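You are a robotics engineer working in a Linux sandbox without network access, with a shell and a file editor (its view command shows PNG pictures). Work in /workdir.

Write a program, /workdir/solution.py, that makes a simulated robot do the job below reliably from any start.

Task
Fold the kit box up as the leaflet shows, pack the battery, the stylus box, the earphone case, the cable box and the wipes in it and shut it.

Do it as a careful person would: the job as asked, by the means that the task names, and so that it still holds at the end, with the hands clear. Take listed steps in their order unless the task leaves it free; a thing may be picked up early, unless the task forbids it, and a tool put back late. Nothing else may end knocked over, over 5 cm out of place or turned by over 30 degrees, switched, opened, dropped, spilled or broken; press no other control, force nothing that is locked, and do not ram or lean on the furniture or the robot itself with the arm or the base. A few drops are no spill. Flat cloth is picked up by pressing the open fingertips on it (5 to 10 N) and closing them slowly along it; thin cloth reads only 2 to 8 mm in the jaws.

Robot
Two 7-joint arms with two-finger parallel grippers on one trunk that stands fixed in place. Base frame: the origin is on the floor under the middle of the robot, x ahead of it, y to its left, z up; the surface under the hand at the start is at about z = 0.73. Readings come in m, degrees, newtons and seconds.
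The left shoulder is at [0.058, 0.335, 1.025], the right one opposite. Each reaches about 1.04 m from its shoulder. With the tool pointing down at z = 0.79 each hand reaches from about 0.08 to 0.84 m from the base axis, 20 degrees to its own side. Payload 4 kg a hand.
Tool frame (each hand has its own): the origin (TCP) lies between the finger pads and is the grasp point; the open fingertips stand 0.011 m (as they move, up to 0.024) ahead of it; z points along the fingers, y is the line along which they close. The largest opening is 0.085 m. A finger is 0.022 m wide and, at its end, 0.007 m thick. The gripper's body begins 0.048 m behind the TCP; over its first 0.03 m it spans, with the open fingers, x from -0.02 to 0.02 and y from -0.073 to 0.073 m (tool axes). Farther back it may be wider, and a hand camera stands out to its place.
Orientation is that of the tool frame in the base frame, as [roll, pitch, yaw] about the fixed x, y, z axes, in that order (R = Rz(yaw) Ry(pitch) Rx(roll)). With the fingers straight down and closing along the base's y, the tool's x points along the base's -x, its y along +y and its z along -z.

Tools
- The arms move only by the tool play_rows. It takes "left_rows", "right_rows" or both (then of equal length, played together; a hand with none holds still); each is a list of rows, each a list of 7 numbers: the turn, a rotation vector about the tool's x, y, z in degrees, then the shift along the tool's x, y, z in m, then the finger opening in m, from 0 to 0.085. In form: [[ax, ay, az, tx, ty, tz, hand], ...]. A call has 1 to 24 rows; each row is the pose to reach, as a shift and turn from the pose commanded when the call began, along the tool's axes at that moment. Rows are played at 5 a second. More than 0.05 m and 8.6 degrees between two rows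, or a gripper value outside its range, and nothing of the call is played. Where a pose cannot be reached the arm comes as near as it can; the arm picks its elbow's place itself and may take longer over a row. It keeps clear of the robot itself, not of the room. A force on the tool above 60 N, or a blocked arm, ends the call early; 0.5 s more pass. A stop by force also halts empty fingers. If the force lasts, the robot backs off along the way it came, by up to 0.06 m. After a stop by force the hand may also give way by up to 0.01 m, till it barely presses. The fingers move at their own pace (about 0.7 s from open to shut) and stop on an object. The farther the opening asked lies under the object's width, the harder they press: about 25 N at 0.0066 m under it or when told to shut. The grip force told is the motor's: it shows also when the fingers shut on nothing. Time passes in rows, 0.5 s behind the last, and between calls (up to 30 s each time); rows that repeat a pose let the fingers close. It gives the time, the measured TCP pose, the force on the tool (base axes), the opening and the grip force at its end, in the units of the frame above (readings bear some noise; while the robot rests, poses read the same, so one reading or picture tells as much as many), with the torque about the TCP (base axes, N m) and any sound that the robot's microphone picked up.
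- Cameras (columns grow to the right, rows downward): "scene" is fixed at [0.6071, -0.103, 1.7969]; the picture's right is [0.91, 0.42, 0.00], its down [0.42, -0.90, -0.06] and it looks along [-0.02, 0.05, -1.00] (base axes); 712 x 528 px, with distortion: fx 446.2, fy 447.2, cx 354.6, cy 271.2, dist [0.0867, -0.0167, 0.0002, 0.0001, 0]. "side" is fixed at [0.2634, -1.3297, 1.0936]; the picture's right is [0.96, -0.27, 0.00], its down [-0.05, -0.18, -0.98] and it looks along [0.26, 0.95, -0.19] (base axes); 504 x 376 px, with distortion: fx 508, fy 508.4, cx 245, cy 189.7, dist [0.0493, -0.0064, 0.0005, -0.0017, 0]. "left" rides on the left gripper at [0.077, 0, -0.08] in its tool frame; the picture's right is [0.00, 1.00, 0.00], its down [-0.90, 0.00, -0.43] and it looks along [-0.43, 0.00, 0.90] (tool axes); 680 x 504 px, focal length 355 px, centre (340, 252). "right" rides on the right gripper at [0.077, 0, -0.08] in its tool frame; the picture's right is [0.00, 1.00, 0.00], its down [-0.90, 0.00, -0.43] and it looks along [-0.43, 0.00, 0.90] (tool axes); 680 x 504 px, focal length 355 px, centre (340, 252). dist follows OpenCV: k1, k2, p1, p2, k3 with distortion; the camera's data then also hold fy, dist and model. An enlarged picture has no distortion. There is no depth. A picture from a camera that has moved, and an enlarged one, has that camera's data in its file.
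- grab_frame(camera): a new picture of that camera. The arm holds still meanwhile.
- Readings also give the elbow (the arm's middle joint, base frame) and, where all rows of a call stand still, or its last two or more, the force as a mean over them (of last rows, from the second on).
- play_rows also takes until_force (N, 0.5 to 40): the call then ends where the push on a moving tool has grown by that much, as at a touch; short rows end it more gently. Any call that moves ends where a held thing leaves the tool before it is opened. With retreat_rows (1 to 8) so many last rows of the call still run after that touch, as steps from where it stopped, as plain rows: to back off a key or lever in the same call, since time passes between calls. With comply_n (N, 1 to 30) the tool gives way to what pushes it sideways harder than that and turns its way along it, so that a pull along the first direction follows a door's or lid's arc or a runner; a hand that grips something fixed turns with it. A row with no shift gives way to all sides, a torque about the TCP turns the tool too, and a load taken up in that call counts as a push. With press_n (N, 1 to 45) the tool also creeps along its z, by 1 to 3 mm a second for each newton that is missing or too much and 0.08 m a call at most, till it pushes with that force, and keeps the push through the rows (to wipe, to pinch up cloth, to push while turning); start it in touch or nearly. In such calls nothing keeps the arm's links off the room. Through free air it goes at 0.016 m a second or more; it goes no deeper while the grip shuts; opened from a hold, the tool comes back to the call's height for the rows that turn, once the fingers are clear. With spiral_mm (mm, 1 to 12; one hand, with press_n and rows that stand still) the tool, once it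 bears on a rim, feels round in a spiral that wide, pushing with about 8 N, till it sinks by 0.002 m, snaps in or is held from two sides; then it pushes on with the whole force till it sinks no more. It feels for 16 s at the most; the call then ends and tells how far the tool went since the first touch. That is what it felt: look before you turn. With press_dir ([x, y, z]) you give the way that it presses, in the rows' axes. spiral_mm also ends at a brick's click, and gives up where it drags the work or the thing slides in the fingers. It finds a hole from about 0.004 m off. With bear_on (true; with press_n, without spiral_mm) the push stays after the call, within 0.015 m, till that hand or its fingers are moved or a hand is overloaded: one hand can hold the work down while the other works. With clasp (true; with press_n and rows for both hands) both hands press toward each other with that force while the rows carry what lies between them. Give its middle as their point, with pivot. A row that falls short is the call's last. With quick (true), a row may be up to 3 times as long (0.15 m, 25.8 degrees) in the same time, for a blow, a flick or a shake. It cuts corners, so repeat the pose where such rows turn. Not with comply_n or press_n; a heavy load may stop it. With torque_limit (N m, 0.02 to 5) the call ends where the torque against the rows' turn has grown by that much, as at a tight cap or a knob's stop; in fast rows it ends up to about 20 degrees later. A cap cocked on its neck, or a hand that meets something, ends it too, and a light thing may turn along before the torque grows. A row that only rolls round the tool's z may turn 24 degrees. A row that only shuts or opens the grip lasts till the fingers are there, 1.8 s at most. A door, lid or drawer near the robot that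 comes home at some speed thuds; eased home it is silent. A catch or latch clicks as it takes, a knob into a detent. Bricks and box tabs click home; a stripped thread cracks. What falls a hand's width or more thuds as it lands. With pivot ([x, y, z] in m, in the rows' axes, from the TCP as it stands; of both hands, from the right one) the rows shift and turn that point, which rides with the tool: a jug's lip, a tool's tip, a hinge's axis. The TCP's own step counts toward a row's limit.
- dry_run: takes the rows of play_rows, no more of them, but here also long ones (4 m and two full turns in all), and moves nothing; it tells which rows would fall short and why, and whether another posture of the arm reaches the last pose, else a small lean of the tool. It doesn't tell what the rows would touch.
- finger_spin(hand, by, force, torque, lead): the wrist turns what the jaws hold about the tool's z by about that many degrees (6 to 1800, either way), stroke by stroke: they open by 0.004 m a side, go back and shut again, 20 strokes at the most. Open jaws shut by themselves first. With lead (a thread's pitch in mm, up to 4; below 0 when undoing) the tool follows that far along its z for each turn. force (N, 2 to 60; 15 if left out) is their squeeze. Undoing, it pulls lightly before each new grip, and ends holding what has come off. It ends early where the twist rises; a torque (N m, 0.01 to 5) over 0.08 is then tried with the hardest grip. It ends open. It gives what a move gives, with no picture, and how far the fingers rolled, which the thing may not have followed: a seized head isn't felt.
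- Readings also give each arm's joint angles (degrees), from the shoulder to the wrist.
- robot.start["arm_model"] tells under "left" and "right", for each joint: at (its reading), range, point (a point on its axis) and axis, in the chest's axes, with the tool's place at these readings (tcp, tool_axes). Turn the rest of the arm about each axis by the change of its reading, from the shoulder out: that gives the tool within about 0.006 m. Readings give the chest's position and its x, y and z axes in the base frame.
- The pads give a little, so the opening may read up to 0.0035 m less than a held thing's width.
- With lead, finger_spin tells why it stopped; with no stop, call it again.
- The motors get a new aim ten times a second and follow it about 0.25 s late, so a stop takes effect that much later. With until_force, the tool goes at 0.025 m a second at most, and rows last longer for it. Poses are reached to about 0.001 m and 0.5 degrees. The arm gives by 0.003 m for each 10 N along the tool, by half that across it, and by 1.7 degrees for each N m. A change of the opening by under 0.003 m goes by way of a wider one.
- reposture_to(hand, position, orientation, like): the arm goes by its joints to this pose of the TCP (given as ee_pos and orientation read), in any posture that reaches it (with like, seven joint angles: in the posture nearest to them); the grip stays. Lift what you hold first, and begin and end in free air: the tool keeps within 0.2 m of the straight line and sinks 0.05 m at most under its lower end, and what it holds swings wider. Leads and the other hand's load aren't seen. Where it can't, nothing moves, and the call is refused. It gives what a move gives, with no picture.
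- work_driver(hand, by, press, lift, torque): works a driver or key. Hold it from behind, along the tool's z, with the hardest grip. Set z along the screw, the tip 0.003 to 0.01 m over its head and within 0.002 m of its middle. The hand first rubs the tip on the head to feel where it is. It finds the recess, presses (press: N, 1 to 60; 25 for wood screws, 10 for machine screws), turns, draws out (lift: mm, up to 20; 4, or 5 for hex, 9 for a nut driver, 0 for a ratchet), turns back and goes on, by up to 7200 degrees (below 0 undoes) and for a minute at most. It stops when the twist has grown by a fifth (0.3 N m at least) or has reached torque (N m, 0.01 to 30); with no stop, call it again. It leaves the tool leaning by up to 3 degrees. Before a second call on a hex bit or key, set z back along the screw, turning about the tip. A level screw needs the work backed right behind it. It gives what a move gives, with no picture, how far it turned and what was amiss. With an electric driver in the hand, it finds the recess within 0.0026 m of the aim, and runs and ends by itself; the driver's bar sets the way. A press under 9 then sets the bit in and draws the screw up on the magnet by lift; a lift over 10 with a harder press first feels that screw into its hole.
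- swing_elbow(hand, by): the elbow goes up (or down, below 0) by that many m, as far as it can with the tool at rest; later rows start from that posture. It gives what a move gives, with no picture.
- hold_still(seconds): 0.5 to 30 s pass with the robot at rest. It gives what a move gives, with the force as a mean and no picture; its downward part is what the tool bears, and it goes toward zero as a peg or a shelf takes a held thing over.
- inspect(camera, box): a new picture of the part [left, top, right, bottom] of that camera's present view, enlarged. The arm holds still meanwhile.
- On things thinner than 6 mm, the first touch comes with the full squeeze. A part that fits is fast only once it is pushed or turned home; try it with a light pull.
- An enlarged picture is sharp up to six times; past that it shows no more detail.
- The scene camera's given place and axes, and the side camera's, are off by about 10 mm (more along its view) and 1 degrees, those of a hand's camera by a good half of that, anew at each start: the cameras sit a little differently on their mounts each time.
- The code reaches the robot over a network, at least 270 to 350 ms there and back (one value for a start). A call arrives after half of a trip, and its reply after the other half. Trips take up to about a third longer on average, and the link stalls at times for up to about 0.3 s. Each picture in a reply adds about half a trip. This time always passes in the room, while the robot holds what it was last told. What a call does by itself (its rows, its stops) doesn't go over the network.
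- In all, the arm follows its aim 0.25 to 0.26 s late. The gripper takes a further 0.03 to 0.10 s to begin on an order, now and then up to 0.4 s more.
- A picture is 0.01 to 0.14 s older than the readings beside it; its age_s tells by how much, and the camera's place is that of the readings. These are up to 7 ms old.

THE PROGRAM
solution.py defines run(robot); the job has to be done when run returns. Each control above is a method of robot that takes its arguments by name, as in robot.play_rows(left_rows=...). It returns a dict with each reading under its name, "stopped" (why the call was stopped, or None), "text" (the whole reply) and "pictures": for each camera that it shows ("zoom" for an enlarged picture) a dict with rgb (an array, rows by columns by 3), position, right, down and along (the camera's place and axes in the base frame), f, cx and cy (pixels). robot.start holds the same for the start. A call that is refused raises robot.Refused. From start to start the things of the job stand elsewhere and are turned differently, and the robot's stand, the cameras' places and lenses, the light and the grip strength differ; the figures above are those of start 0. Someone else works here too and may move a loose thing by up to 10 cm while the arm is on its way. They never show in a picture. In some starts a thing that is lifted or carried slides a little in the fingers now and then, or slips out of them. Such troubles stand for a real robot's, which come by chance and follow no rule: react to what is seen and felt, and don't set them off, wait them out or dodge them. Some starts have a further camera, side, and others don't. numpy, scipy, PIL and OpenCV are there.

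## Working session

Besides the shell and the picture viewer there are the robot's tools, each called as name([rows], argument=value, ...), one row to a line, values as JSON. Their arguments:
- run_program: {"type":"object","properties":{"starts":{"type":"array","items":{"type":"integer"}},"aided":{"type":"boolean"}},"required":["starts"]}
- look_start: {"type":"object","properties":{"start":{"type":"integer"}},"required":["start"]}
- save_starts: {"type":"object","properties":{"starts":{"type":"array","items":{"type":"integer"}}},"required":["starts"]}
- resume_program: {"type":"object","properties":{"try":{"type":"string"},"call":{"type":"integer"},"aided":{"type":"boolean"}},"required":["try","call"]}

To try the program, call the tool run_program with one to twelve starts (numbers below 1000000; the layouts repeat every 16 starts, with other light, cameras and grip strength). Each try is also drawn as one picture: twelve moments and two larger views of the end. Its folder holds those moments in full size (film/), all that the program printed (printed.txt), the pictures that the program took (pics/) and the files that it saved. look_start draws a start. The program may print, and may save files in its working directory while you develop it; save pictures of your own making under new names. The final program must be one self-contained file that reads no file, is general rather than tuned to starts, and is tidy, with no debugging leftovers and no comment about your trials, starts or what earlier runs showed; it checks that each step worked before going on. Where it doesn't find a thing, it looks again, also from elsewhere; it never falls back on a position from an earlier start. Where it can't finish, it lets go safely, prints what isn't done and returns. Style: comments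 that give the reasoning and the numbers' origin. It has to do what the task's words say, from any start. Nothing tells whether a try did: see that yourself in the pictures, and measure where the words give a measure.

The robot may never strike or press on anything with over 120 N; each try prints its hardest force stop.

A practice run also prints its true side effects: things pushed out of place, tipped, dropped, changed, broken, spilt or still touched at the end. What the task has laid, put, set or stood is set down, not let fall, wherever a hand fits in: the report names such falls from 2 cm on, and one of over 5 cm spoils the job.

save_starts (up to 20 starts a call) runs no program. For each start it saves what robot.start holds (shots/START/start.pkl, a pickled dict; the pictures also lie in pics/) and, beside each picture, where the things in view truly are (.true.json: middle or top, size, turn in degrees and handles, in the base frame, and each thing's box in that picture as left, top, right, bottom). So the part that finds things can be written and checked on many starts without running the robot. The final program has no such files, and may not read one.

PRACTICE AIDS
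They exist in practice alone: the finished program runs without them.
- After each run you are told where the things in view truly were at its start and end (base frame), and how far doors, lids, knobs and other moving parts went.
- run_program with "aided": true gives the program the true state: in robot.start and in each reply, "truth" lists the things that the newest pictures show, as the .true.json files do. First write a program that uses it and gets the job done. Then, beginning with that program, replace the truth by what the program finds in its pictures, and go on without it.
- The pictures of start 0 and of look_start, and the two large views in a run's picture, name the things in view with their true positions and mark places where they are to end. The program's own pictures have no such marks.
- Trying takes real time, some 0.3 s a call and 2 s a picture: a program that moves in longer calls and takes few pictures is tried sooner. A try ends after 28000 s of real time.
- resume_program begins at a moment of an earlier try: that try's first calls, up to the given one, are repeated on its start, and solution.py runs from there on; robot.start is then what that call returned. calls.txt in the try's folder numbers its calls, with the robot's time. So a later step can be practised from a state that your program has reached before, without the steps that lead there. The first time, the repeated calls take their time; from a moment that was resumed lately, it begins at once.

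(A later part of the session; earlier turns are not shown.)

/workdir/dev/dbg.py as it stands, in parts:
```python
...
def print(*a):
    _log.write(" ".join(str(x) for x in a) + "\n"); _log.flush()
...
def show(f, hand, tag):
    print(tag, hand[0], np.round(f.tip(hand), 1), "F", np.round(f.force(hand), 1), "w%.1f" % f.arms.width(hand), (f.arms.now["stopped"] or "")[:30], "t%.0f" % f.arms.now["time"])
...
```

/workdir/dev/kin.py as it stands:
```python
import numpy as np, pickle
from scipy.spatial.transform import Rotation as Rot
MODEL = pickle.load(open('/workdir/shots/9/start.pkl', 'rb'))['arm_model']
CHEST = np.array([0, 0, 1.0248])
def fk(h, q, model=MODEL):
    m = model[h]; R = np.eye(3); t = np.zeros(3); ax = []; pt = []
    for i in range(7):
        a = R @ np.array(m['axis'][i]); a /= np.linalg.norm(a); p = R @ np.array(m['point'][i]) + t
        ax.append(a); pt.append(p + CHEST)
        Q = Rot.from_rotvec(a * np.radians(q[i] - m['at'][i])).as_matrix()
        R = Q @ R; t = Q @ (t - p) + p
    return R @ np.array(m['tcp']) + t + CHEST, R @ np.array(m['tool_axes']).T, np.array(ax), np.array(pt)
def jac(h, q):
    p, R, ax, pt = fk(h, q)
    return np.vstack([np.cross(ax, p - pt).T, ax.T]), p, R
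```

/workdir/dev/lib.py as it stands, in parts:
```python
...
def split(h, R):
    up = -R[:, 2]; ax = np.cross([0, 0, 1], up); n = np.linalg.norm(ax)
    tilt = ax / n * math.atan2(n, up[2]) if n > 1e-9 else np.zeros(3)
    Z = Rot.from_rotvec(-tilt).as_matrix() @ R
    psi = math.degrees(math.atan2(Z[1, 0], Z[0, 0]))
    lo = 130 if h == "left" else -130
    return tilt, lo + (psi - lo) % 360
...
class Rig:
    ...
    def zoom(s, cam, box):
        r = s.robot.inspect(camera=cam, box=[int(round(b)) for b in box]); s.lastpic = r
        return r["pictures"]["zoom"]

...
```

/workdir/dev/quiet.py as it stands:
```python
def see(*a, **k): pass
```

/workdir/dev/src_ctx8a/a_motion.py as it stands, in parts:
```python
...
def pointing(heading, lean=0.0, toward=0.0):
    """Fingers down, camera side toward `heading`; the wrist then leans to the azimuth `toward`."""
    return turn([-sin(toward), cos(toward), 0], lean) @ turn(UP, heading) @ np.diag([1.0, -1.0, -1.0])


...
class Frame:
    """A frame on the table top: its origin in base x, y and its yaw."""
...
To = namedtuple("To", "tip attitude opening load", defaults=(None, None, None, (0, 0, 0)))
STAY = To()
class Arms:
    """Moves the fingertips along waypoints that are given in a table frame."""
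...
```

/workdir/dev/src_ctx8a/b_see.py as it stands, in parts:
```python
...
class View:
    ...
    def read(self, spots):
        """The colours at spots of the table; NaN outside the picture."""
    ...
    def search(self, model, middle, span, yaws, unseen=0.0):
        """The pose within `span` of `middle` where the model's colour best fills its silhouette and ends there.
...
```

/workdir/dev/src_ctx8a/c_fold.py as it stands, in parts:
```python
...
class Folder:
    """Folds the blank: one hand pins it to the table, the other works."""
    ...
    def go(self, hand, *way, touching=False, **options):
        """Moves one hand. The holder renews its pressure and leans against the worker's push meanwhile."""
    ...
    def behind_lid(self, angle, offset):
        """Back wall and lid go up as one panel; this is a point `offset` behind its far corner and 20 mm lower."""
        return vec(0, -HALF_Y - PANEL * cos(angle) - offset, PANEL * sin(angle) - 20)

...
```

```bash
cd /workdir; python3 dev/res.py runs/043_start211 raise_the_back 1; cat > dev/t19.py <<'E'
import sys,re,glob; sys.path.insert(0,'/workdir/dev')
from kin import *
def chain(h,q):
    p,R,ax,pt=fk(h,q); return pt,p,R
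def seg(a,b,n=15): return a+(b-a)*np.linspace(0,1,n)[:,None]
np.set_printoptions(precision=0,suppress=True,linewidth=200)
for d in sorted(glob.glob('/workdir/runs/04[23]_*'))+['/workdir/runs/038_start18']:
    log=open(d+'/log.txt').read(); m=re.search(r'both r.* t(\d+)',log)
    if not m: continue
    t=float(m[1]); L=[l for l in open(d+'/joints.txt') if l[0].isdigit()]; l=min(L,key=lambda l:abs(float(l.split()[0])-t))
    q=[np.array(x.split(),float) for x in re.findall(r'\[(.*?)\]',l)]
    (pl,tl,Rl),(pr,tr,Rr)=chain('left',q[0]),chain('right',q[1])
    wl,wr=tl-.309*Rl[:,2],tr-.309*Rr[:,2]
    d1=np.linalg.norm(seg(pl[3],wl)[:,None]-seg(wr+(0,0,.07),tr)[None],axis=-1).min(); d2=np.linalg.norm(seg(pr[3],wr)[:,None]+(0,0,.07)-seg(wl,tl)[None],axis=-1).min()
    d3=np.linalg.norm(seg(pr[3],wr)[:,None]+(0,0,.07)-seg(wl,pl[3])[None],axis=-1).min()
    print(d[-12:],q[0],'wl',1000*wl,'el',1000*pl[3],'wr',1000*wr,'er',1000*pr[3],1000*np.array([d1,d2,d3]))
E
python3 dev/t19.py
```

```text
runs/043_start211/stage_raise_the_back_wall.pkl time 370.0 call ['173', '370.0', 's', 'play_rows']
042_start109 [ 23.  76. -71.  65.  69.  79. 100.] wl [ 470. -129. 1080.] el [ 438.  180. 1132.] wr [ 606. -138. 1072.] er [ 405. -287. 1262.] [137. 143. 143.]
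042_start122 [ 16.  68. -67.  91.  67.  68.  68.] wl [ 392.  -59. 1077.] el [ 435.  232. 1188.] wr [ 518.  -33. 1071.] er [ 376. -221. 1280.] [121. 141. 129.]
042_start124 [ 31.  74. -62.  51.  59.  79. 101.] wl [ 486. -171. 1095.] el [ 410.  130. 1146.] wr [ 618. -176. 1065.] er [ 411. -317. 1256.] [133. 125. 125.]
042_start138 [ 17.  69. -68.  91.  68.  69.  67.] wl [ 384.  -66. 1074.] el [ 436.  225. 1181.] wr [ 510.  -36. 1073.] er [ 372. -223. 1286.] [119. 145. 128.]
/042_start19 [ 34.  69. -66.  86.  66.  70.  53.] wl [ 280. -156. 1075.] el [ 389.  119. 1181.] wr [ 410. -117. 1072.] er [ 323. -251. 1344.] [107. 151. 112.]
/042_start20 [ 17.  69. -71.  98.  70.  69.  70.] wl [ 343.  -56. 1076.] el [ 436.  225. 1181.] wr [ 477.  -49. 1070.] er [ 347. -208. 1308.] [125. 149. 132.]
/042_start21 [ 24.  70. -67.  84.  66.  71.  57.] wl [ 369. -115. 1076.] el [ 423.  178. 1174.] wr [ 496.  -64. 1077.] er [ 362. -238. 1303.] [116. 151. 124.]
/042_start22 [  1.  70. -73. 103.  73.  70.  86.] wl [ 410.   39. 1071.] el [ 453.  333. 1174.] wr [ 539.   28. 1072.] er [ 382. -179. 1250.] [130. 146. 144.]
/042_start23 [ 14.  70. -73.  99.  72.  71.  77.] wl [ 355.  -41. 1078.] el [ 444.  244. 1174.] wr [ 483.  -48. 1071.] er [ 345. -203. 1307.] [124. 143. 134.]
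/042_start24 [  2.  72. -75.  98.  73.  73.  95.] wl [ 429.   25. 1076.] el [ 458.  326. 1161.] wr [ 556.    3. 1079.] er [ 384. -192. 1256.] [130. 147. 147.]
/042_start27 [  9.  67. -72. 108.  72.  67.  68.] wl [ 342.    5. 1077.] el [ 442.  279. 1195.] wr [ 476.   12. 1065.] er [ 352. -175. 1285.] [125. 146. 129.]
/042_start28 [ 32.  76. -62.  48.  61.  80. 103.] wl [ 493. -177. 1081.] el [ 410.  122. 1132.] wr [ 623. -167. 1073.] er [ 411. -311. 1256.] [130. 133. 133.]
043_start208 [ 25.  72. -64.  71.  63.  73.  73.] wl [ 434. -132. 1073.] el [ 425.  170. 1160.] wr [ 551.  -90. 1066.] er [ 399. -277. 1269.] [118. 133. 126.]
043_start209 [ 29.  76. -66.  57.  65.  79. 113.] wl [ 469. -165. 1075.] el [ 420.  141. 1132.] wr [ 588. -190. 1074.] er [ 390. -313. 1285.] [123. 139. 139.]
043_start210 [ 29.  63. -62.  97.  63.  62.  42.] wl [ 281. -101. 1077.] el [ 390.  157. 1221.] wr [ 395.  -43. 1071.] er [ 313. -196. 1334.] [ 84. 143.  84.]
043_start211 [ 33.  69. -67.  87.  66.  70.  52.] wl [ 282. -150. 1077.] el [ 393.  125. 1181.] wr [ 405. -117. 1069.] er [ 321. -246. 1344.] [102. 141. 107.]
043_start214 [  1.  69. -72. 103.  72.  69.  87.] wl [ 411.   40. 1073.] el [ 451.  333. 1181.] wr [ 532.   37. 1068.] er [ 377. -168. 1250.] [121. 136. 134.]
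043_start217 [  9.  72. -71.  87.  70.  73.  94.] wl [ 453.  -25. 1074.] el [ 455.  277. 1161.] wr [ 581.  -38. 1074.] er [ 400. -226. 1250.] [130. 145. 145.]
043_start218 [ 16.  69. -68.  92.  68.  69.  68.] wl [ 386.  -59. 1072.] el [ 438.  231. 1181.] wr [ 515.  -29. 1073.] er [ 376. -221. 1280.] [123. 148. 132.]
043_start219 [  8.  68. -73. 107.  72.  68.  69.] wl [ 351.    7. 1077.] el [ 445.  286. 1188.] wr [ 480.   14. 1069.] er [ 352. -175. 1285.] [121. 142. 127.]
043_start220 [ 31.  76. -62.  48.  60.  79. 103.] wl [ 502. -170. 1081.] el [ 413.  128. 1132.] wr [ 625. -164. 1067.] er [ 426. -343. 1232.] [124. 125. 125.]
043_start221 [ 23.  76. -69.  64.  68.  79. 101.] wl [ 478. -126. 1073.] el [ 438.  180. 1132.] wr [ 608. -133. 1077.] er [ 405. -287. 1262.] [130. 145. 145.]
043_start222 [ 17.  75. -67.  62.  66.  78. 106.] wl [ 536.  -76. 1078.] el [ 450.  220. 1139.] wr [ 662.  -77. 1065.] er [ 444. -269. 1186.] [125. 122. 122.]
043_start223 [ 14.  66. -66.  94.  66.  67.  66.] wl [ 391.  -41. 1081.] el [ 433.  246. 1201.] wr [ 515.    0. 1074.] er [ 380. -207. 1268.] [117. 139. 122.]
/038_start18 [ 80.  46.  25. 100. 152. -41. -65.] wl [ 270. -102. 1073.] el [ 119.   31. 1315.] wr [ 387.  -42. 1070.] er [ 312. -197. 1334.] [132. 148. 146.]
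```

resume_program(try="043_start211", call=173, aided=true)

```text
start 211: the program ran to its end; ended at 409 s after 21 calls; force stops 0; side effects: none; picture: runs/044_start211/film.png
truly, at the start (base frame, m): kit box middle [0.402, -0.209, 0.731], turned -166.0 degrees; battery middle [0.549, 0.173, 0.739], turned -103.0 degrees; kit box inside top [0.403, -0.211, 0.733], turned -166.0 degrees; stylus box middle [0.253, 0.014, 0.738], turned -166.0 degrees; earphone case middle [0.331, 0.02, 0.739], turned 11.0 degrees; cable box middle [0.418, 0.169, 0.739], turned -90.0 degrees; wipes middle [0.529, 0.039, 0.738], turned 27.0 degrees; castor body middle [0.424, 0.268, 0.757], turned -90.0 degrees; body rest middle [0.43, 0.268, 0.745], turned -90.0 degrees; kit box left side middle [0.537, -0.175, 0.731], turned to 0.0 degrees (shut 90.0, open 0.0); leaflet middle [0.715, -0.159, 0.863], turned -93.0 degrees; kit box left back ear middle [0.561, -0.271, 0.731], turned to 0.0 degrees (shut 90.0, open 0.0); kit box back wall middle [0.426, -0.306, 0.731], turned to -0.0 degrees (shut 90.0, open 0.0); kit box left front ear middle [0.512, -0.077, 0.731], turned to -0.0 degrees (shut 90.0, open 0.0); grey castor wheel middle [0.283, 0.208, 0.739], turned -90.0 degrees; kit box front wall middle [0.378, -0.113, 0.731], turned to -0.0 degrees (shut 90.0, open 0.0)
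truly, at the end (base frame, m): kit box middle [0.448, -0.171, 0.731], turned -177.0 degrees; battery middle [0.549, 0.173, 0.739], turned -103.0 degrees; kit box inside top [0.449, -0.173, 0.733], turned -177.0 degrees; stylus box middle [0.253, 0.014, 0.738], turned -166.0 degrees; earphone case middle [0.331, 0.02, 0.739], turned 11.0 degrees; cable box middle [0.418, 0.169, 0.739], turned -90.0 degrees; wipes middle [0.529, 0.039, 0.738], turned 27.0 degrees; kit box wall top middle [0.445, -0.098, 0.777], turned to 87.5 degrees (shut 90.0, open 0.0); kit box inner wall middle [0.445, -0.102, 0.755], turned to 91.5 degrees (shut 90.0, open 0.0); kit box front wall middle [0.445, -0.094, 0.754], turned to 89.3 degrees (shut 90.0, open 0.0); kit box right side middle [0.332, -0.177, 0.754], turned to 89.5 degrees (shut 90.0, open 0.0); kit box right front ear middle [0.357, -0.102, 0.754], turned to 89.6 degrees (shut 90.0, open 0.0); kit box right back ear middle [0.36, -0.244, 0.754], turned to 101.0 degrees (shut 90.0, open 0.0); kit box lid flap middle [0.459, -0.397, 0.86], turned to 61.6 degrees (shut 90.0, open 0.0); kit box back wall middle [0.453, -0.266, 0.745], turned to 35.9 degrees (shut 90.0, open 0.0); kit box left front ear middle [0.533, -0.094, 0.754], turned to 89.6 degrees (shut 90.0, open 0.0)
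truly, parts that move: kit box left side turns from 90 (shut) to 0 (open) degrees: 0 at the start, 0 to 147.7 on the way, 89.5 at the end; kit box left back ear turns from 90 (shut) to 0 (open) degrees: 0 at the start, -29.4 to 172 on the way, 92.1 at the end; kit box back wall turns from 90 (shut) to 0 (open) degrees: -0 at the start, -0.3 to 86.9 on the way, 35.9 at the end; kit box left front ear turns from 90 (shut) to 0 (open) degrees: -0 at the start, -29.5 to 172 on the way, 89.6 at the end; kit box front wall turns from 90 (shut) to 0 (open) degrees: -0 at the start, -0.1 to 91.5 on the way, 89.3 at the end; kit box lid turns from 90 (shut) to 0 (open) degrees: 0 at the start, -2.6 to 10.3 on the way, 10.3 at the end; kit box right lid wing turns from 90 (shut) to 0 (open) degrees: 0 at the start, 0 to 172 on the way, 95.5 at the end; kit box lid flap turns from 90 (shut) to 0 (open) degrees: 0 at the start, 0 to 117.6 on the way, 61.6 at the end
```

```bash
cd /workdir; cat runs/044_start211/log.txt; grep -h "^ *\(lifted\|let go\|back\|rest\) " runs/042_*/log.txt | grep -v " r \[" | sed 's/ \(FW\|IW\|LFE\|RFE\|LS\|RS\|WT\|LW\|RW\)=[-0-9]*//g' | awk '{printf "%s%s", $0, (NR%4?" |":"\n")}' | sed 's/  */ /g; s/err \[[^]]*\] [-0-9.]*//g'; ls runs/043_start211/pics | sed -n '30,60p' | tr '\n' ' '
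```

```text
== raise the back wall t370
  # measure 249.21 0.00 0.35 -5.09 0.10
     measured err [-1.4  2.8] -0.2 at [ 449. -174.] 2.4
pin l [-40.2   1.1   1.4] F [ 2.2 -1.5 18.7] w0.1  t383
pinch r [ 108.1 -212.6   15.7] F [-1.5  0.7  0. ] w2.9  t385
lifted r [ 108.9 -153.3  109. ] F [ 0.9 -2.5 -1.5] w3.3  t388
    lifted BW=42 FW=89 IW=92 LW=99 LID=8 RBE=101 RFE=90 RS=90 WT=88 err [-1.  2.] 0.5
    let go BW=11 FW=89 IW=92 LFE=90 TF=62 RBE=101 RFE=90 RS=90 WT=88 err [-1.  2.] 0.5
back r [  0.9 -72.1 167.4] F [-0.6 -1.1 -0.5] w0.1  t400
    back BW=87 FW=89 IW=92 LID=10 TF=62 RBE=101 RFE=90 RS=90 WT=88 err [-1.  2.] 0.5
    rest BW=36 FW=89 IW=92 LFE=90 TF=62 RBE=101 RFE=90 RS=90 WT=88 err [-1.  3.] 0.5
The box is folded, packed and shut.
 lifted BW=40 LID=9 RBE=93  | let go BW=10 TF=60 RBE=93  | back BW=88 LID=10 TF=60 RBE=93  | rest BW=36 TF=60 RBE=93 
 lifted BW=44 LID=5 RBE=102  | let go BW=12 TF=61 RBE=102  | back BW=87 LID=10 TF=61 RBE=102  | rest BW=36 TF=61 RBE=102 
 lifted BW=44 LID=5 RBE=102  | let go BW=11 TF=62 RBE=102  | back BW=88 LID=10 TF=62 RBE=102  | rest BW=36 TF=62 RBE=102 
 lifted BW=46 LID=3 RBE=101  | let go BW=12 TF=64 RBE=101  | back BW=89 LID=10 TF=64 RBE=101  | rest BW=37 TF=64 RBE=101 
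 lifted BW=42 LID=8 RBE=101  | let go BW=10 TF=61 RBE=101  | back BW=88 LID=10 TF=61 RBE=101  | rest BW=37 TF=61 RBE=101 
 lifted BW=45 LID=5 RBE=101  | let go BW=11 TF=64 RBE=101  | back BW=89 LID=10 TF=64 RBE=101  | rest BW=37 TF=64 RBE=101 
 lifted BW=40 LID=9 RBE=93  | let go BW=10 TF=64 RBE=93  | back BW=86 LID=10 TF=64 RBE=93  | rest BW=37 TF=64 RBE=93 
 lifted BW=44 LID=6 RBE=101  | let go BW=11 TF=64 RBE=101  | back BW=88 LID=10 TF=64 RBE=101  | rest BW=36 TF=64 RBE=101 
 lifted BW=42 LID=8 RBE=102  | let go BW=10 TF=62 RBE=102  | back BW=87 LID=10 TF=62 RBE=102  | rest BW=36 TF=62 RBE=102 
 lifted BW=44 LID=4 RBE=94  | let go BW=11 TF=63 RBE=94  | back BW=89 LID=10 TF=63 RBE=94  | rest BW=37 TF=63 RBE=94 
 lifted BW=44 LID=6 RBE=100  | let go BW=11 TF=63 RBE=100  | back BW=89 LID=10 TF=63 RBE=100  | rest BW=37 TF=63 RBE=100 
 lifted BW=43 LID=6 RBE=101  | let go BW=11 TF=58 RBE=101  | back BW=88 LID=10 TF=58 RBE=101  | rest BW=38 TF=58 RBE=101 
034_right.png 050_zoom.json 050_zoom.png 052_left.json 052_left.png 053_right.json 053_right.png 068_right.json 068_right.png 082_zoom.json 082_zoom.png 083_left.json 083_left.png 084_right.json 084_right.png 088_zoom.json 088_zoom.png 089_left.json 089_left.png 090_right.json 090_right.png 102_left.json 102_left.png 132_zoom.json 132_zoom.png 133_left.json 133_left.png 134_right.json 134_right.png 146_right.json 146_right.png 
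```

```bash
cd /workdir; sed -n '174,200p' runs/043_start211/calls.txt; ls runs/043_start211/pics | grep png | sed -n '30,45p' | tr '\n' ' '; python3 - <<'E'
import cv2,glob,numpy as np
P=sorted(glob.glob('runs/043_start211/pics/*zoom.png')); print(P)
P=[p for p in P if 170<int(p.split('/')[-1][:3])<200]; Q=sorted(glob.glob('runs/043_start211/pics/19*right.png'))+sorted(glob.glob('runs/044_start211/pics/*zoom.png'))[-1:]
ims=[cv2.resize(cv2.imread(p),(560,500)) for p in (P+Q)[:6]]; print((P+Q)[:6])
while len(ims)<6: ims.append(ims[0]*0)
cv2.imwrite('tmp.png',np.vstack([np.hstack(ims[:3]),np.hstack(ims[3:])]))
E
```

```text
174 374.6 s play_rows
175 378.0 s play_rows
176 378.3 s inspect
177 378.9 s grab_frame
178 379.4 s grab_frame
179 381.6 s play_rows
180 383.0 s play_rows
181 385.7 s play_rows
182 388.1 s play_rows
183 392.1 s play_rows
184 394.3 s play_rows
185 398.8 s play_rows
186 404.0 s play_rows
187 405.2 s play_rows
188 407.1 s play_rows
189 409.3 s play_rows
190 410.3 s play_rows
191 414.7 s play_rows
192 422.5 s reposture_to
193 424.5 s reposture_to
194 425.7 s play_rows
195 426.0 s inspect
196 426.9 s inspect
197 427.5 s grab_frame
198 427.9 s grab_frame
199 435.0 s play_rows
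200 436.3 s play_rows
146_right.png 156_zoom.png 157_left.png 158_right.png 170_right.png 175_zoom.png 176_left.png 177_right.png 188_right.png 194_zoom.png 195_left.png 196_right.png 207_right.png 213_zoom.png 214_left.png 215_right.png ['runs/043_start211/pics/012_zoom.png', 'runs/043_start211/pics/017_zoom.png', 'runs/043_start211/pics/050_zoom.png', 'runs/043_start211/pics/082_zoom.png', 'runs/043_start211/pics/088_zoom.png', 'runs/043_start211/pics/132_zoom.png', 'runs/043_start211/pics/156_zoom.png', 'runs/043_start211/pics/175_zoom.png', 'runs/043_start211/pics/194_zoom.png', 'runs/043_start211/pics/213_zoom.png', 'runs/043_start211/pics/234_zoom.png', 'runs/043_start211/pics/235_zoom.png', 'runs/043_start211/pics/321_zoom.png', 'runs/043_start211/pics/322_zoom.png', 'runs/043_start211/pics/423_zoom.png', 'runs/043_start211/pics/424_zoom.png', 'runs/043_start211/pics/430_zoom.png', 'runs/043_start211/pics/447_zoom.png', 'runs/043_start211/pics/454_zoom.png']
['runs/043_start211/pics/175_zoom.png', 'runs/043_start211/pics/194_zoom.png', 'runs/043_start211/pics/196_right.png', 'runs/044_start211/pics/233_zoom.png']
```

View /workdir/tmp.png

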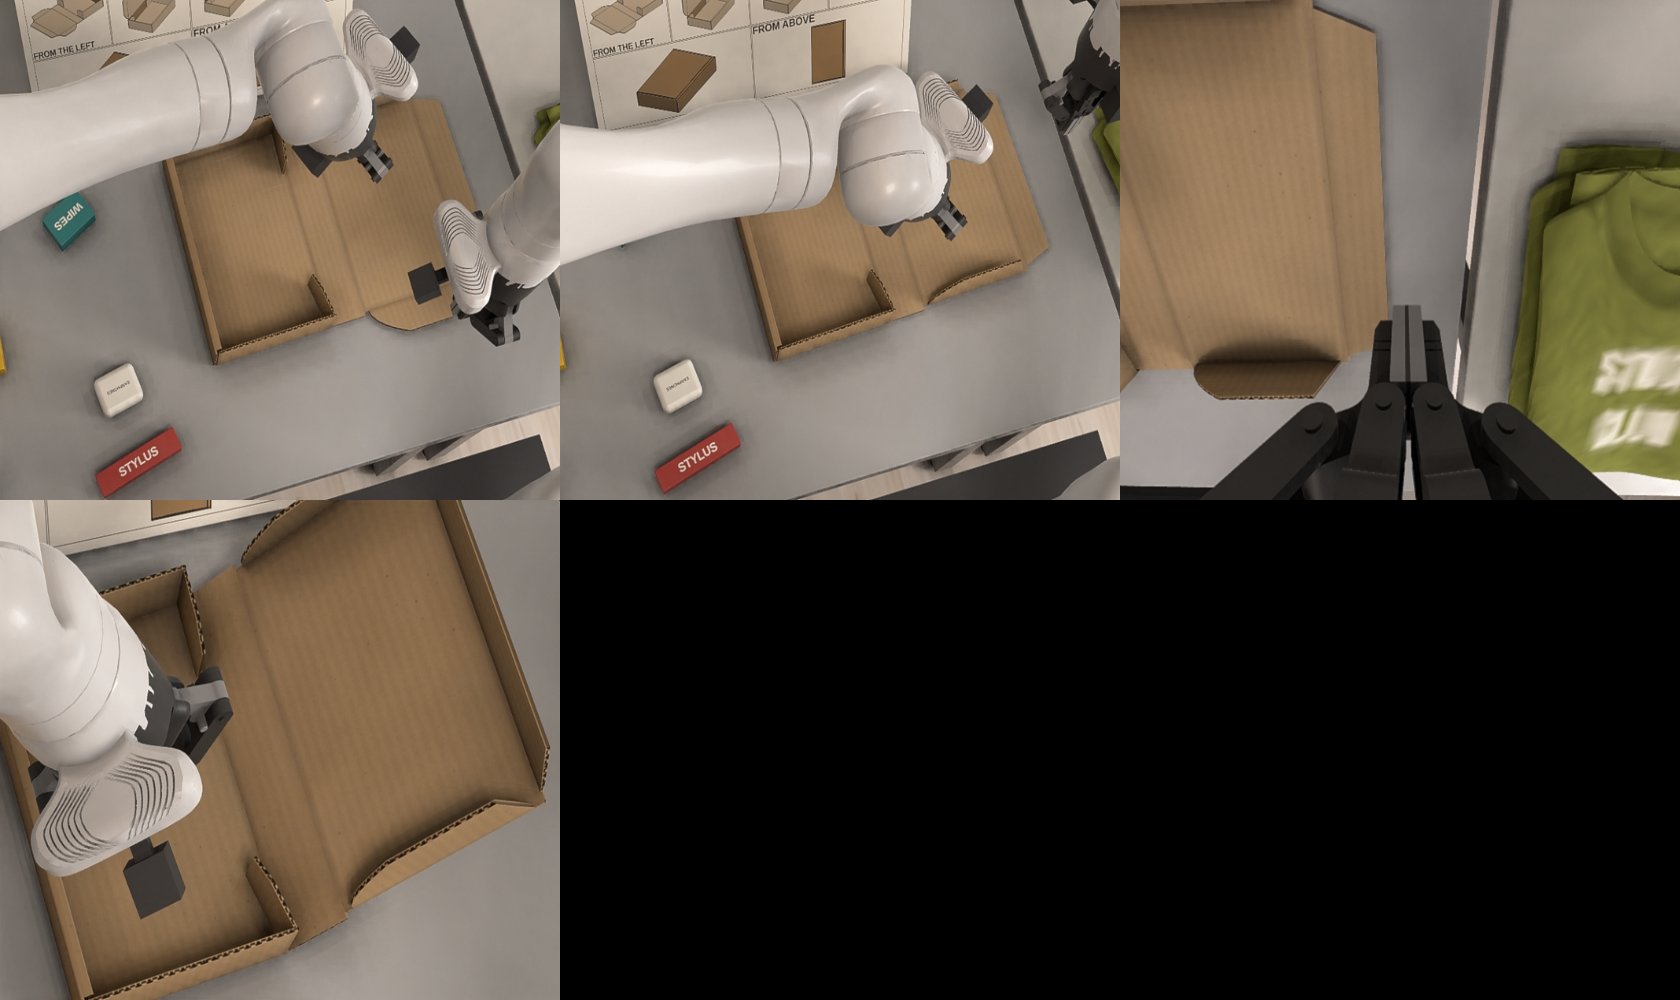

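```bash
cd /workdir; cat > dev/sheet.py <<'E'
import cv2,sys,numpy as np
P=sys.argv[1:]; n=2 if len(P)<5 else 3; w=1300//n
ims=[cv2.resize(cv2.imread(p),(w,int(w*.8))) for p in P]
while len(ims)%n: ims.append(ims[0]*0)
cv2.imwrite('/workdir/tmp.png',np.vstack([np.hstack(ims[i:i+n]) for i in range(0,len(ims),n)]))
E
python3 dev/sheet.py runs/043_start211/pics/{213_zoom,235_zoom,430_zoom,432_right}.png; awk '$1>380 && $1<408' runs/043_start211/joints.txt
```

```text
381.6 [ 14.  71. -64.  93.  77.  42.  76.] [-54.  58. -61.  95.  34.  48.  83.]
383.0 [ 14.  71. -65.  93.  77.  43.  75.] [-54.  58. -61.  95.  34.  48.  83.]
385.7 [ 14.  71. -65.  93.  77.  43.  75.] [-53.  63. -56.  96.  37.  42.  83.]
388.1 [ 14.  71. -65.  93.  78.  43.  75.] [ -0.  41. -31.  98.  57.  63.  38.]
392.1 [ 14.  71. -65.  93.  78.  43.  75.] [-66.  48. -54.  88.  15.  70. 105.]
394.3 [ 14.  71. -65.  93.  77.  43.  75.] [-62.  59. -48.  96.  23.  53. 103.]
398.8 [ 14.  71. -65.  93.  78.  42.  74.] [-47.  37. -59. 107.   8.  51.  82.]
404.0 [ 14.  71. -65.  93.  77.  42.  75.] [-39.  21. -27.  93.  10.  68.  12.]
405.2 [ 14.  71. -65.  93.  77.  42.  76.] [-39.  21. -27.  93.  10.  68.  12.]
407.1 [ 11.  63. -75.  90.  65.  53.  83.] [-39.  21. -27.  93.  10.  68.  12.]
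```

View /workdir/tmp.png

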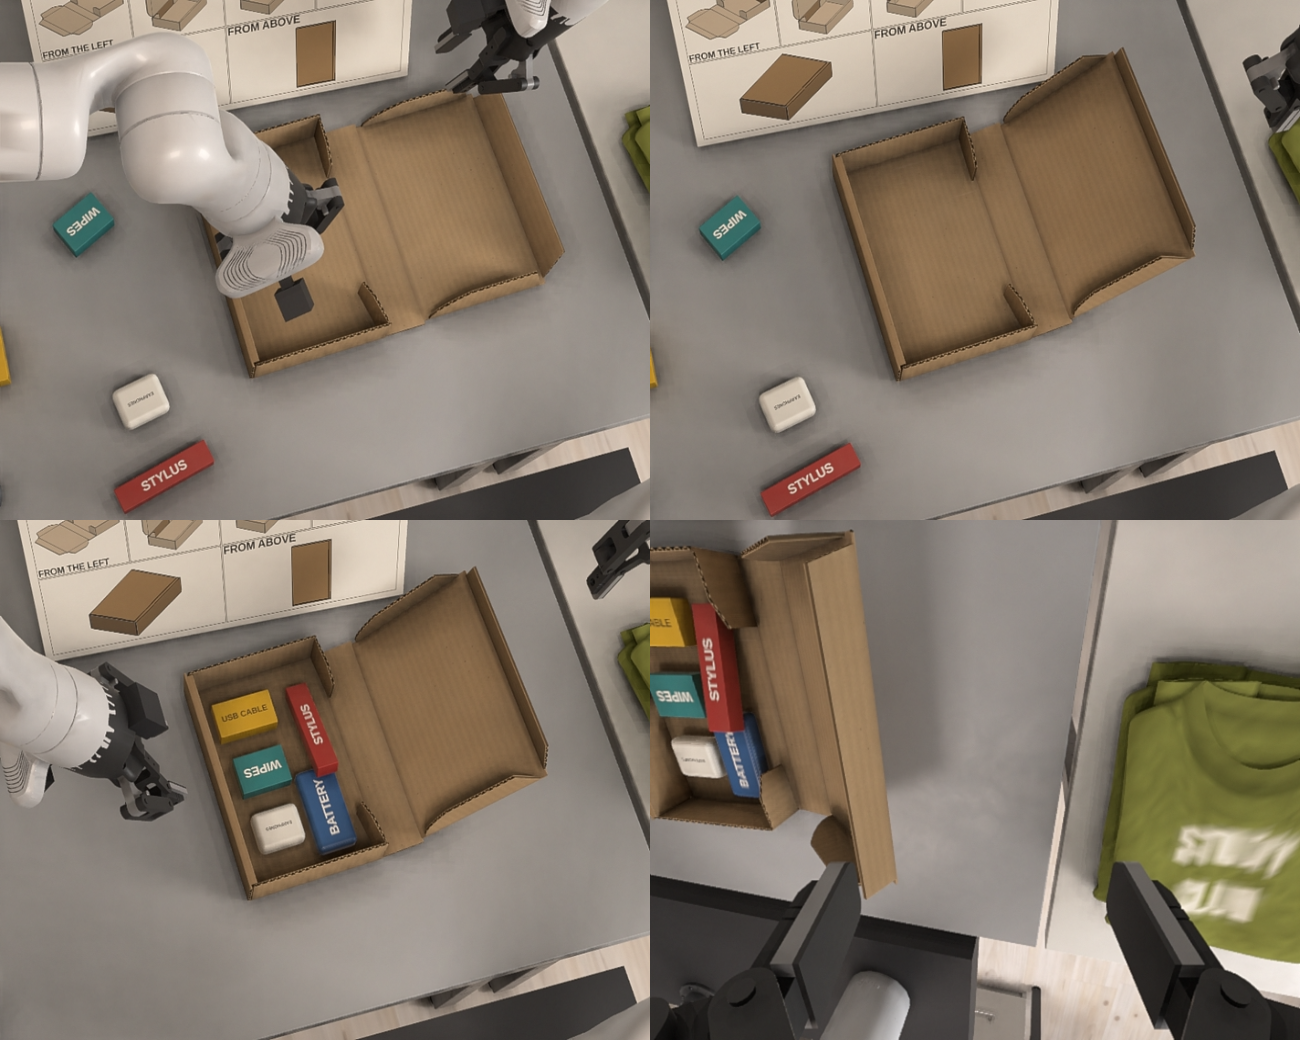

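```bash
cd /workdir; cat > dev/peek.py <<'E'
def run(robot):
    f=open('log.txt','w')
    for cam,box in (('scene',None),('side',None),('left',None),('right',None)):
        try: r=robot.grab_frame(camera=cam)
        except Exception as e: continue
        print(cam,{t['name'][8:]:round(t['now']) for t in r.get('truth',[]) if 'now' in t and t['name'].startswith('kit box')},r['right_ft_force'],file=f)
    robot.inspect(camera='scene',box=[300,150,560,380])
    f.close()
E
cp dev/peek.py solution.py
```

```text
(no output)
```

resume_program(try="043_start211", call=184, aided=true)

```text
start 211: the program crashed; ended at 395 s after 1 calls; force stops 0; side effects: kit box is still touched; kit box roll is still touched; picture: runs/045_start211/film.png
truly, at the start (base frame, m): kit box middle [0.402, -0.209, 0.731], turned -166.0 degrees; battery middle [0.549, 0.173, 0.739], turned -103.0 degrees; kit box inside top [0.403, -0.211, 0.733], turned -166.0 degrees; stylus box middle [0.253, 0.014, 0.738], turned -166.0 degrees; earphone case middle [0.331, 0.02, 0.739], turned 11.0 degrees; cable box middle [0.418, 0.169, 0.739], turned -90.0 degrees; wipes middle [0.529, 0.039, 0.738], turned 27.0 degrees; castor body middle [0.424, 0.268, 0.757], turned -90.0 degrees; body rest middle [0.43, 0.268, 0.745], turned -90.0 degrees; kit box left side middle [0.537, -0.175, 0.731], turned to 0.0 degrees (shut 90.0, open 0.0); leaflet middle [0.715, -0.159, 0.863], turned -93.0 degrees; kit box left back ear middle [0.561, -0.271, 0.731], turned to 0.0 degrees (shut 90.0, open 0.0); kit box back wall middle [0.426, -0.306, 0.731], turned to -0.0 degrees (shut 90.0, open 0.0); kit box left front ear middle [0.512, -0.077, 0.731], turned to -0.0 degrees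 (shut 90.0, open 0.0); grey castor wheel middle [0.283, 0.208, 0.739], turned -90.0 degrees; kit box front wall middle [0.378, -0.113, 0.731], turned to -0.0 degrees (shut 90.0, open 0.0)
truly, at the end (base frame, m): kit box middle [0.448, -0.171, 0.731], turned -177.0 degrees; battery middle [0.549, 0.173, 0.739], turned -103.0 degrees; stylus box middle [0.253, 0.014, 0.738], turned -166.0 degrees; earphone case middle [0.331, 0.02, 0.739], turned 11.0 degrees; cable box middle [0.418, 0.169, 0.739], turned -90.0 degrees; wipes middle [0.529, 0.039, 0.738], turned 27.0 degrees; kit box lid flap middle [0.46, -0.44, 0.774], turned to 61.6 degrees (shut 90.0, open 0.0); kit box right side middle [0.331, -0.176, 0.754], turned to 89.5 degrees (shut 90.0, open 0.0); kit box front wall middle [0.444, -0.094, 0.754], turned to 89.4 degrees (shut 90.0, open 0.0); kit box wall top middle [0.444, -0.097, 0.777], turned to 87.5 degrees (shut 90.0, open 0.0); kit box right back ear middle [0.359, -0.243, 0.754], turned to 101.0 degrees (shut 90.0, open 0.0); kit box back wall middle [0.452, -0.27, 0.735], turned to 9.7 degrees (shut 90.0, open 0.0); kit box lid middle [0.457, -0.363, 0.748], turned to -2.5 degrees (shut 90.0, open 0.0); kit box left back ear middle [0.542, -0.239, 0.754], turned to 92.1 degrees (shut 90.0, open 0.0); kit box left side middle [0.564, -0.166, 0.754], turned to 89.5 degrees (shut 90.0, open 0.0); kit box right lid wing middle [0.346, -0.369, 0.765], turned to 95.5 degrees (shut 90.0, open 0.0)
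truly, parts that move: kit box left side turns from 90 (shut) to 0 (open) degrees: 0 at the start, 0 to 89.5 on the way, 89.5 at the end; kit box left back ear turns from 90 (shut) to 0 (open) degrees: 0 at the start, 0 to 92.1 on the way, 92.1 at the end; kit box back wall turns from 90 (shut) to 0 (open) degrees: -0 at the start, -0 to 41.4 on the way, 9.7 at the end; kit box left front ear turns from 90 (shut) to 0 (open) degrees: -0 at the start, -0 to -0 on the way, -0 at the end; kit box front wall turns from 90 (shut) to 0 (open) degrees: -0 at the start, -0 to 89.4 on the way, 89.4 at the end; kit box lid flap turns from 90 (shut) to 0 (open) degrees: 61.9 at the start, 61.6 to 61.9 on the way, 61.6 at the end; kit box lid turns from 90 (shut) to 0 (open) degrees: 0 at the start, -2.5 to 8.1 on the way, -2.5 at the end; kit box right lid wing turns from 90 (shut) to 0 (open) degrees: 95.5 at the start, 95.5 to 95.5 on the way, 95.5 at the end
Traceback (most recent call last):
  File "solution.py", line 6, in run
    print(cam,{t['name'][8:]:round(t['now']) for t in r.get('truth',[]) if 'now' in t and t['name'].startswith('kit box')},r['right_ft_force'],file=f)
                                                                                                                           ~^^^^^^^^^^^^^^^^^^
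KeyError: 'right_ft_force'
```

resume_program(try="043_start211", call=185, aided=true)

```text
start 211: the program crashed; ended at 399 s after 1 calls; force stops 0; side effects: kit box is still touched; kit box flap is still touched; kit box roll is still touched; picture: runs/046_start211/film.png
truly, at the start (base frame, m): kit box middle [0.402, -0.209, 0.731], turned -166.0 degrees; battery middle [0.549, 0.173, 0.739], turned -103.0 degrees; kit box inside top [0.403, -0.211, 0.733], turned -166.0 degrees; stylus box middle [0.253, 0.014, 0.738], turned -166.0 degrees; earphone case middle [0.331, 0.02, 0.739], turned 11.0 degrees; cable box middle [0.418, 0.169, 0.739], turned -90.0 degrees; wipes middle [0.529, 0.039, 0.738], turned 27.0 degrees; castor body middle [0.424, 0.268, 0.757], turned -90.0 degrees; body rest middle [0.43, 0.268, 0.745], turned -90.0 degrees; kit box left side middle [0.537, -0.175, 0.731], turned to 0.0 degrees (shut 90.0, open 0.0); leaflet middle [0.715, -0.159, 0.863], turned -93.0 degrees; kit box left back ear middle [0.561, -0.271, 0.731], turned to 0.0 degrees (shut 90.0, open 0.0); kit box back wall middle [0.426, -0.306, 0.731], turned to -0.0 degrees (shut 90.0, open 0.0); kit box left front ear middle [0.512, -0.077, 0.731], turned to -0.0 degrees (shut 90.0, open 0.0); grey castor wheel middle [0.283, 0.208, 0.739], turned -90.0 degrees; kit box front wall middle [0.378, -0.113, 0.731], turned to -0.0 degrees (shut 90.0, open 0.0)
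truly, at the end (base frame, m): kit box middle [0.448, -0.17, 0.731], turned -177.0 degrees; battery middle [0.549, 0.173, 0.739], turned -103.0 degrees; kit box inside top [0.448, -0.172, 0.733], turned -177.0 degrees; stylus box middle [0.253, 0.014, 0.738], turned -166.0 degrees; earphone case middle [0.331, 0.02, 0.739], turned 11.0 degrees; cable box middle [0.418, 0.169, 0.739], turned -90.0 degrees; wipes middle [0.529, 0.039, 0.738], turned 27.0 degrees; kit box lid flap middle [0.451, -0.231, 0.904], turned to 61.7 degrees (shut 90.0, open 0.0); kit box inner wall middle [0.444, -0.1, 0.755], turned to 91.6 degrees (shut 90.0, open 0.0); kit box right side middle [0.331, -0.176, 0.754], turned to 89.5 degrees (shut 90.0, open 0.0); kit box front wall middle [0.444, -0.093, 0.754], turned to 89.3 degrees (shut 90.0, open 0.0); kit box wall top middle [0.444, -0.096, 0.777], turned to 87.5 degrees (shut 90.0, open 0.0); kit box right front ear middle [0.356, -0.101, 0.754], turned to 89.6 degrees (shut 90.0, open 0.0); kit box right back ear middle [0.36, -0.243, 0.754], turned to 101.0 degrees (shut 90.0, open 0.0); kit box lid middle [0.453, -0.265, 0.83], turned to 63.3 degrees (shut 90.0, open 0.0); kit box back wall middle [0.453, -0.264, 0.746], turned to 39.7 degrees (shut 90.0, open 0.0)
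truly, parts that move: kit box left side turns from 90 (shut) to 0 (open) degrees: 0 at the start, 0 to 0 on the way, 0 at the end; kit box left back ear turns from 90 (shut) to 0 (open) degrees: 0 at the start, 0 to 92.1 on the way, 92.1 at the end; kit box back wall turns from 90 (shut) to 0 (open) degrees: -0 at the start, -0 to 39.8 on the way, 39.7 at the end; kit box left front ear turns from 90 (shut) to 0 (open) degrees: -0 at the start, -0 to -0 on the way, -0 at the end; kit box front wall turns from 90 (shut) to 0 (open) degrees: -0 at the start, -0 to 89.3 on the way, 89.3 at the end; kit box lid flap turns from 90 (shut) to 0 (open) degrees: 61.6 at the start, 61.6 to 61.7 on the way, 61.7 at the end; kit box inner wall turns from 90 (shut) to 0 (open) degrees: 91.6 at the start, 91.6 to 91.6 on the way, 91.6 at the end; kit box right side turns from 90 (shut) to 0 (open) degrees: 89.5 at the start, 89.5 to 89.5 on the way, 89.5 at the end
Traceback (most recent call last):
  File "solution.py", line 6, in run
    print(cam,{t['name'][8:]:round(t['now']) for t in r.get('truth',[]) if 'now' in t and t['name'].startswith('kit box')},r['right_ft_force'],file=f)
                                                                                                                           ~^^^^^^^^^^^^^^^^^^
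KeyError: 'right_ft_force'
```

```bash
cd /workdir; cat > dev/e20.py <<'E'
def run(robot):
    f = Folder(Arms(robot), None); f.box = Frame(449.3, -174, 2.4); f.arms.opening["right"] = 0
    def push(angle, offset=8.0): return To(f.behind_lid(angle, offset), pointing(90, 25, -90), 0, (0, -1.5, 0))
    show(f, "right", "start")
    for a in (20, 26, 32, 38, 44, 50, 56, 62, 70, 80, 94):
        f.go("right", *([push(12)] if a == 20 else []), push(a), STAY, STAY, step=20); show(f, "right", "a%d" % a)
        print("     torque", f.arms.now["right_wrist_torque"])
        see(f, "", at=(0, -130, 60), half=260)
        if a in (26, 44): robot.grab_frame(camera="right")
E
dev/mk e20
```

```text
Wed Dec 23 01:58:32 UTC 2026
```

resume_program(try="043_start211", call=184, aided=true)

```text
start 211: the program ran to its end; ended at 419 s after 25 calls; force stops 0; side effects: kit box is still touched; kit box lid is still touched; kit box roll is still touched; picture: runs/047_start211/film.png
truly, at the start (base frame, m): kit box middle [0.402, -0.209, 0.731], turned -166.0 degrees; battery middle [0.549, 0.173, 0.739], turned -103.0 degrees; kit box inside top [0.403, -0.211, 0.733], turned -166.0 degrees; stylus box middle [0.253, 0.014, 0.738], turned -166.0 degrees; earphone case middle [0.331, 0.02, 0.739], turned 11.0 degrees; cable box middle [0.418, 0.169, 0.739], turned -90.0 degrees; wipes middle [0.529, 0.039, 0.738], turned 27.0 degrees; castor body middle [0.424, 0.268, 0.757], turned -90.0 degrees; body rest middle [0.43, 0.268, 0.745], turned -90.0 degrees; kit box left side middle [0.537, -0.175, 0.731], turned to 0.0 degrees (shut 90.0, open 0.0); leaflet middle [0.715, -0.159, 0.863], turned -93.0 degrees; kit box left back ear middle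 [0.561, -0.271, 0.731], turned to 0.0 degrees (shut 90.0, open 0.0); kit box back wall middle [0.426, -0.306, 0.731], turned to -0.0 degrees (shut 90.0, open 0.0); kit box left front ear middle [0.512, -0.077, 0.731], turned to -0.0 degrees (shut 90.0, open 0.0); grey castor wheel middle [0.283, 0.208, 0.739], turned -90.0 degrees; kit box front wall middle [0.378, -0.113, 0.731], turned to -0.0 degrees (shut 90.0, open 0.0)
truly, at the end (base frame, m): kit box middle [0.448, -0.171, 0.731], turned -177.0 degrees; battery middle [0.549, 0.173, 0.739], turned -103.0 degrees; stylus box middle [0.253, 0.014, 0.738], turned -166.0 degrees; earphone case middle [0.331, 0.02, 0.739], turned 11.0 degrees; cable box middle [0.418, 0.169, 0.739], turned -90.0 degrees; wipes middle [0.529, 0.039, 0.738], turned 27.0 degrees; kit box lid flap middle [0.45, -0.216, 0.925], turned to 61.6 degrees (shut 90.0, open 0.0); kit box inner wall middle [0.445, -0.102, 0.755], turned to 91.5 degrees (shut 90.0, open 0.0); kit box lid middle [0.451, -0.241, 0.848], turned to 9.4 degrees (shut 90.0, open 0.0); kit box right side middle [0.331, -0.177, 0.754], turned to 89.5 degrees (shut 90.0, open 0.0); kit box front wall middle [0.444, -0.095, 0.754], turned to 89.4 degrees (shut 90.0, open 0.0); kit box wall top middle [0.445, -0.098, 0.777], turned to 87.5 degrees (shut 90.0, open 0.0); kit box right front ear middle [0.356, -0.102, 0.754], turned to 89.6 degrees (shut 90.0, open 0.0); kit box right back ear middle [0.36, -0.244, 0.754], turned to 101.0 degrees (shut 90.0, open 0.0); kit box back wall middle [0.452, -0.249, 0.754], turned to 87.6 degrees (shut 90.0, open 0.0); kit box right lid wing middle [0.34, -0.229, 0.848], turned to 95.5 degrees (shut 90.0, open 0.0)
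truly, parts that move: kit box left side turns from 90 (shut) to 0 (open) degrees: 0 at the start, 0 to 0 on the way, 0 at the end; kit box left back ear turns from 90 (shut) to 0 (open) degrees: 0 at the start, 0 to 92.1 on the way, 92.1 at the end; kit box back wall turns from 90 (shut) to 0 (open) degrees: -0 at the start, -0 to 87.6 on the way, 87.6 at the end; kit box left front ear turns from 90 (shut) to 0 (open) degrees: -0 at the start, -0 to -0 on the way, -0 at the end; kit box front wall turns from 90 (shut) to 0 (open) degrees: -0 at the start, -0 to 89.4 on the way, 89.4 at the end; kit box lid flap turns from 90 (shut) to 0 (open) degrees: 61.6 at the start, 61.6 to 61.6 on the way, 61.6 at the end; kit box inner wall turns from 90 (shut) to 0 (open) degrees: 91.6 at the start, 91.5 to 91.6 on the way, 91.5 at the end; kit box right side turns from 90 (shut) to 0 (open) degrees: 89.5 at the start, 89.5 to 89.5 on the way, 89.5 at the end
```

```bash
cd /workdir; dev/last | sed 's/ \(FW\|IW\|LFE\|RFE\|LS\|RS\|WT\)=[-0-9]*//g'; ls runs/047*/pics | grep png | tail -16
```

```text
== runs/047_start211
start r [   0.2 -294.3   19.3] F [ 0.1  0.7 -0.5] w0.0  t394
a20 r [  -0.7 -261.3   44.7] F [-0.8 -0.5 -0.6] w0.0  t396
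     torque [0.0, 0.0, -0.03]
     BW=17 LID=1 TF=62 RBE=101 RW=96 err [-1.  3.] 0.5
a26 r [  -1.5 -253.2   62.8] F [-1.5  0.5 -0.1] w0.0  t399
     torque [-0.02, -0.02, 0.0]
     BW=22 LID=3 TF=62 RBE=101 RW=96 err [-1.  3.] 0.5
a32 r [  -1.6 -243.8   79.6] F [-0.6 -0.8 -0.3] w0.0  t401
     torque [-0.02, 0.02, 0.01]
     BW=27 LID=5 TF=62 RBE=101 RW=96 err [-1.  3.] 0.5
a38 r [  -1.3 -232.5   96.2] F [-0.  -0.7 -0.4] w0.0  t403
     torque [-0.01, 0.01, -0.01]
     BW=31 LID=7 TF=62 RBE=101 RW=96 err [-1.  3.] 0.5
a44 r [  -2.4 -219.4  110.4] F [ 0.3 -0.5 -0.3] w0.0  t405
     torque [0.0, 0.02, -0.02]
     BW=36 LID=9 TF=62 RBE=101 RW=96 err [-1.  3.] 0.5
a50 r [  -1.8 -205.7  124.3] F [-0.2 -0.8 -0.9] w0.0  t408
     torque [-0.03, 0.0, -0.01]
     BW=41 LID=10 TF=62 RBE=101 RW=96 err [-1.  3.] 0.5
a56 r [  -0.4 -190.4  136.4] F [ 0.5 -1.3 -0.9] w0.0  t410
     torque [-0.05, 0.0, -0.02]
     BW=46 LID=11 TF=62 RBE=101 RW=96 err [-1.  3.] 0.5
a62 r [  -0.6 -174.3  146.6] F [ 0.3  0.2 -0.9] w0.0  t412
     torque [-0.02, -0.03, 0.0]
     BW=52 LID=10 TF=62 RBE=101 RW=96 err [-1.  3.] 0.5
a70 r [  -0.2 -149.9  157.1] F [-1.  -1.2 -0.5] w0.0  t414
     torque [-0.01, 0.02, -0.01]
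     BW=61 LW=96 LID=10 TF=62 RBE=101 err [-1.  3.] 0.5
a80 r [  -0.8 -118.3  165.3] F [ 0.3 -1.2  0.1] w0.0  t416
     torque [-0.01, 0.02, -0.02]
     BW=72 LID=10 TF=62 RBE=101 RW=96 err [-1.  3.] 0.5
a94 r [ -1.7 -71.4 167.6] F [-0.1 -0.6  0.5] w0.0  t418
     torque [0.0, 0.0, 0.01]
     BW=88 LID=9 TF=62 RBE=101 RW=96 err [-1.  3.] 0.5
228_scene.png
229_zoom.png
231_zoom.png
232_right.png
234_zoom.png
236_zoom.png
238_zoom.png
239_right.png
241_zoom.png
243_zoom.png
245_zoom.png
247_zoom.png
249_zoom.png
252_zoom.png
```

```bash
cd /workdir; cat > dev/e20.py <<'E'
def run(robot):
    f = Folder(Arms(robot), None); f.box = Frame(449.3, -174, 2.4); f.arms.opening["right"] = 0
    def push(angle, offset=8.0): return To(f.behind_lid(angle, offset), pointing(90, 25, -90), 0, (0, -1.5, 0))
    f.go("right", *[push(angle) for angle in np.linspace(12, 94, 8)], STAY, STAY, step=20)
    see(f, "", at=(0, -130, 60), half=260)
    f.go("right", *[push(angle, 15) for angle in (75, 60, 45)], To((0, -290, 120)), step=30)
    see(f, "", at=(0, -130, 60), half=260)
E
dev/mk e20; cat runs/043_start211/calls.txt | head -3; ls runs/043_start211 runs/043_start211/film
```

```text
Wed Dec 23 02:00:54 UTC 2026
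1 8.2 s reposture_to
2 16.0 s reposture_to
3 16.4 s grab_frame
runs/043_start211:
calls.txt
film
film.png
joints.txt
log.txt
pics
printed.txt
solution.py
stage_crease_the_lids_flaps.pkl
stage_find_the_blank.pkl
stage_fold_up_the_sides_and_ears.pkl
stage_pack_the_things.pkl
stage_raise_the_back_wall.pkl
stage_raise_the_front_wall.pkl
stage_roll_and_lock_the_front_wall.pkl
stage_shut_the_lid.pkl
stage_square_up_the_box.pkl

runs/043_start211/film:
00_0s.png
01_33s.png
02_58s.png
03_96s.png
04_140s.png
05_205s.png
06_258s.png
07_359s.png
08_495s.png
09_646s.png
10_721s.png
11_762s.png
```

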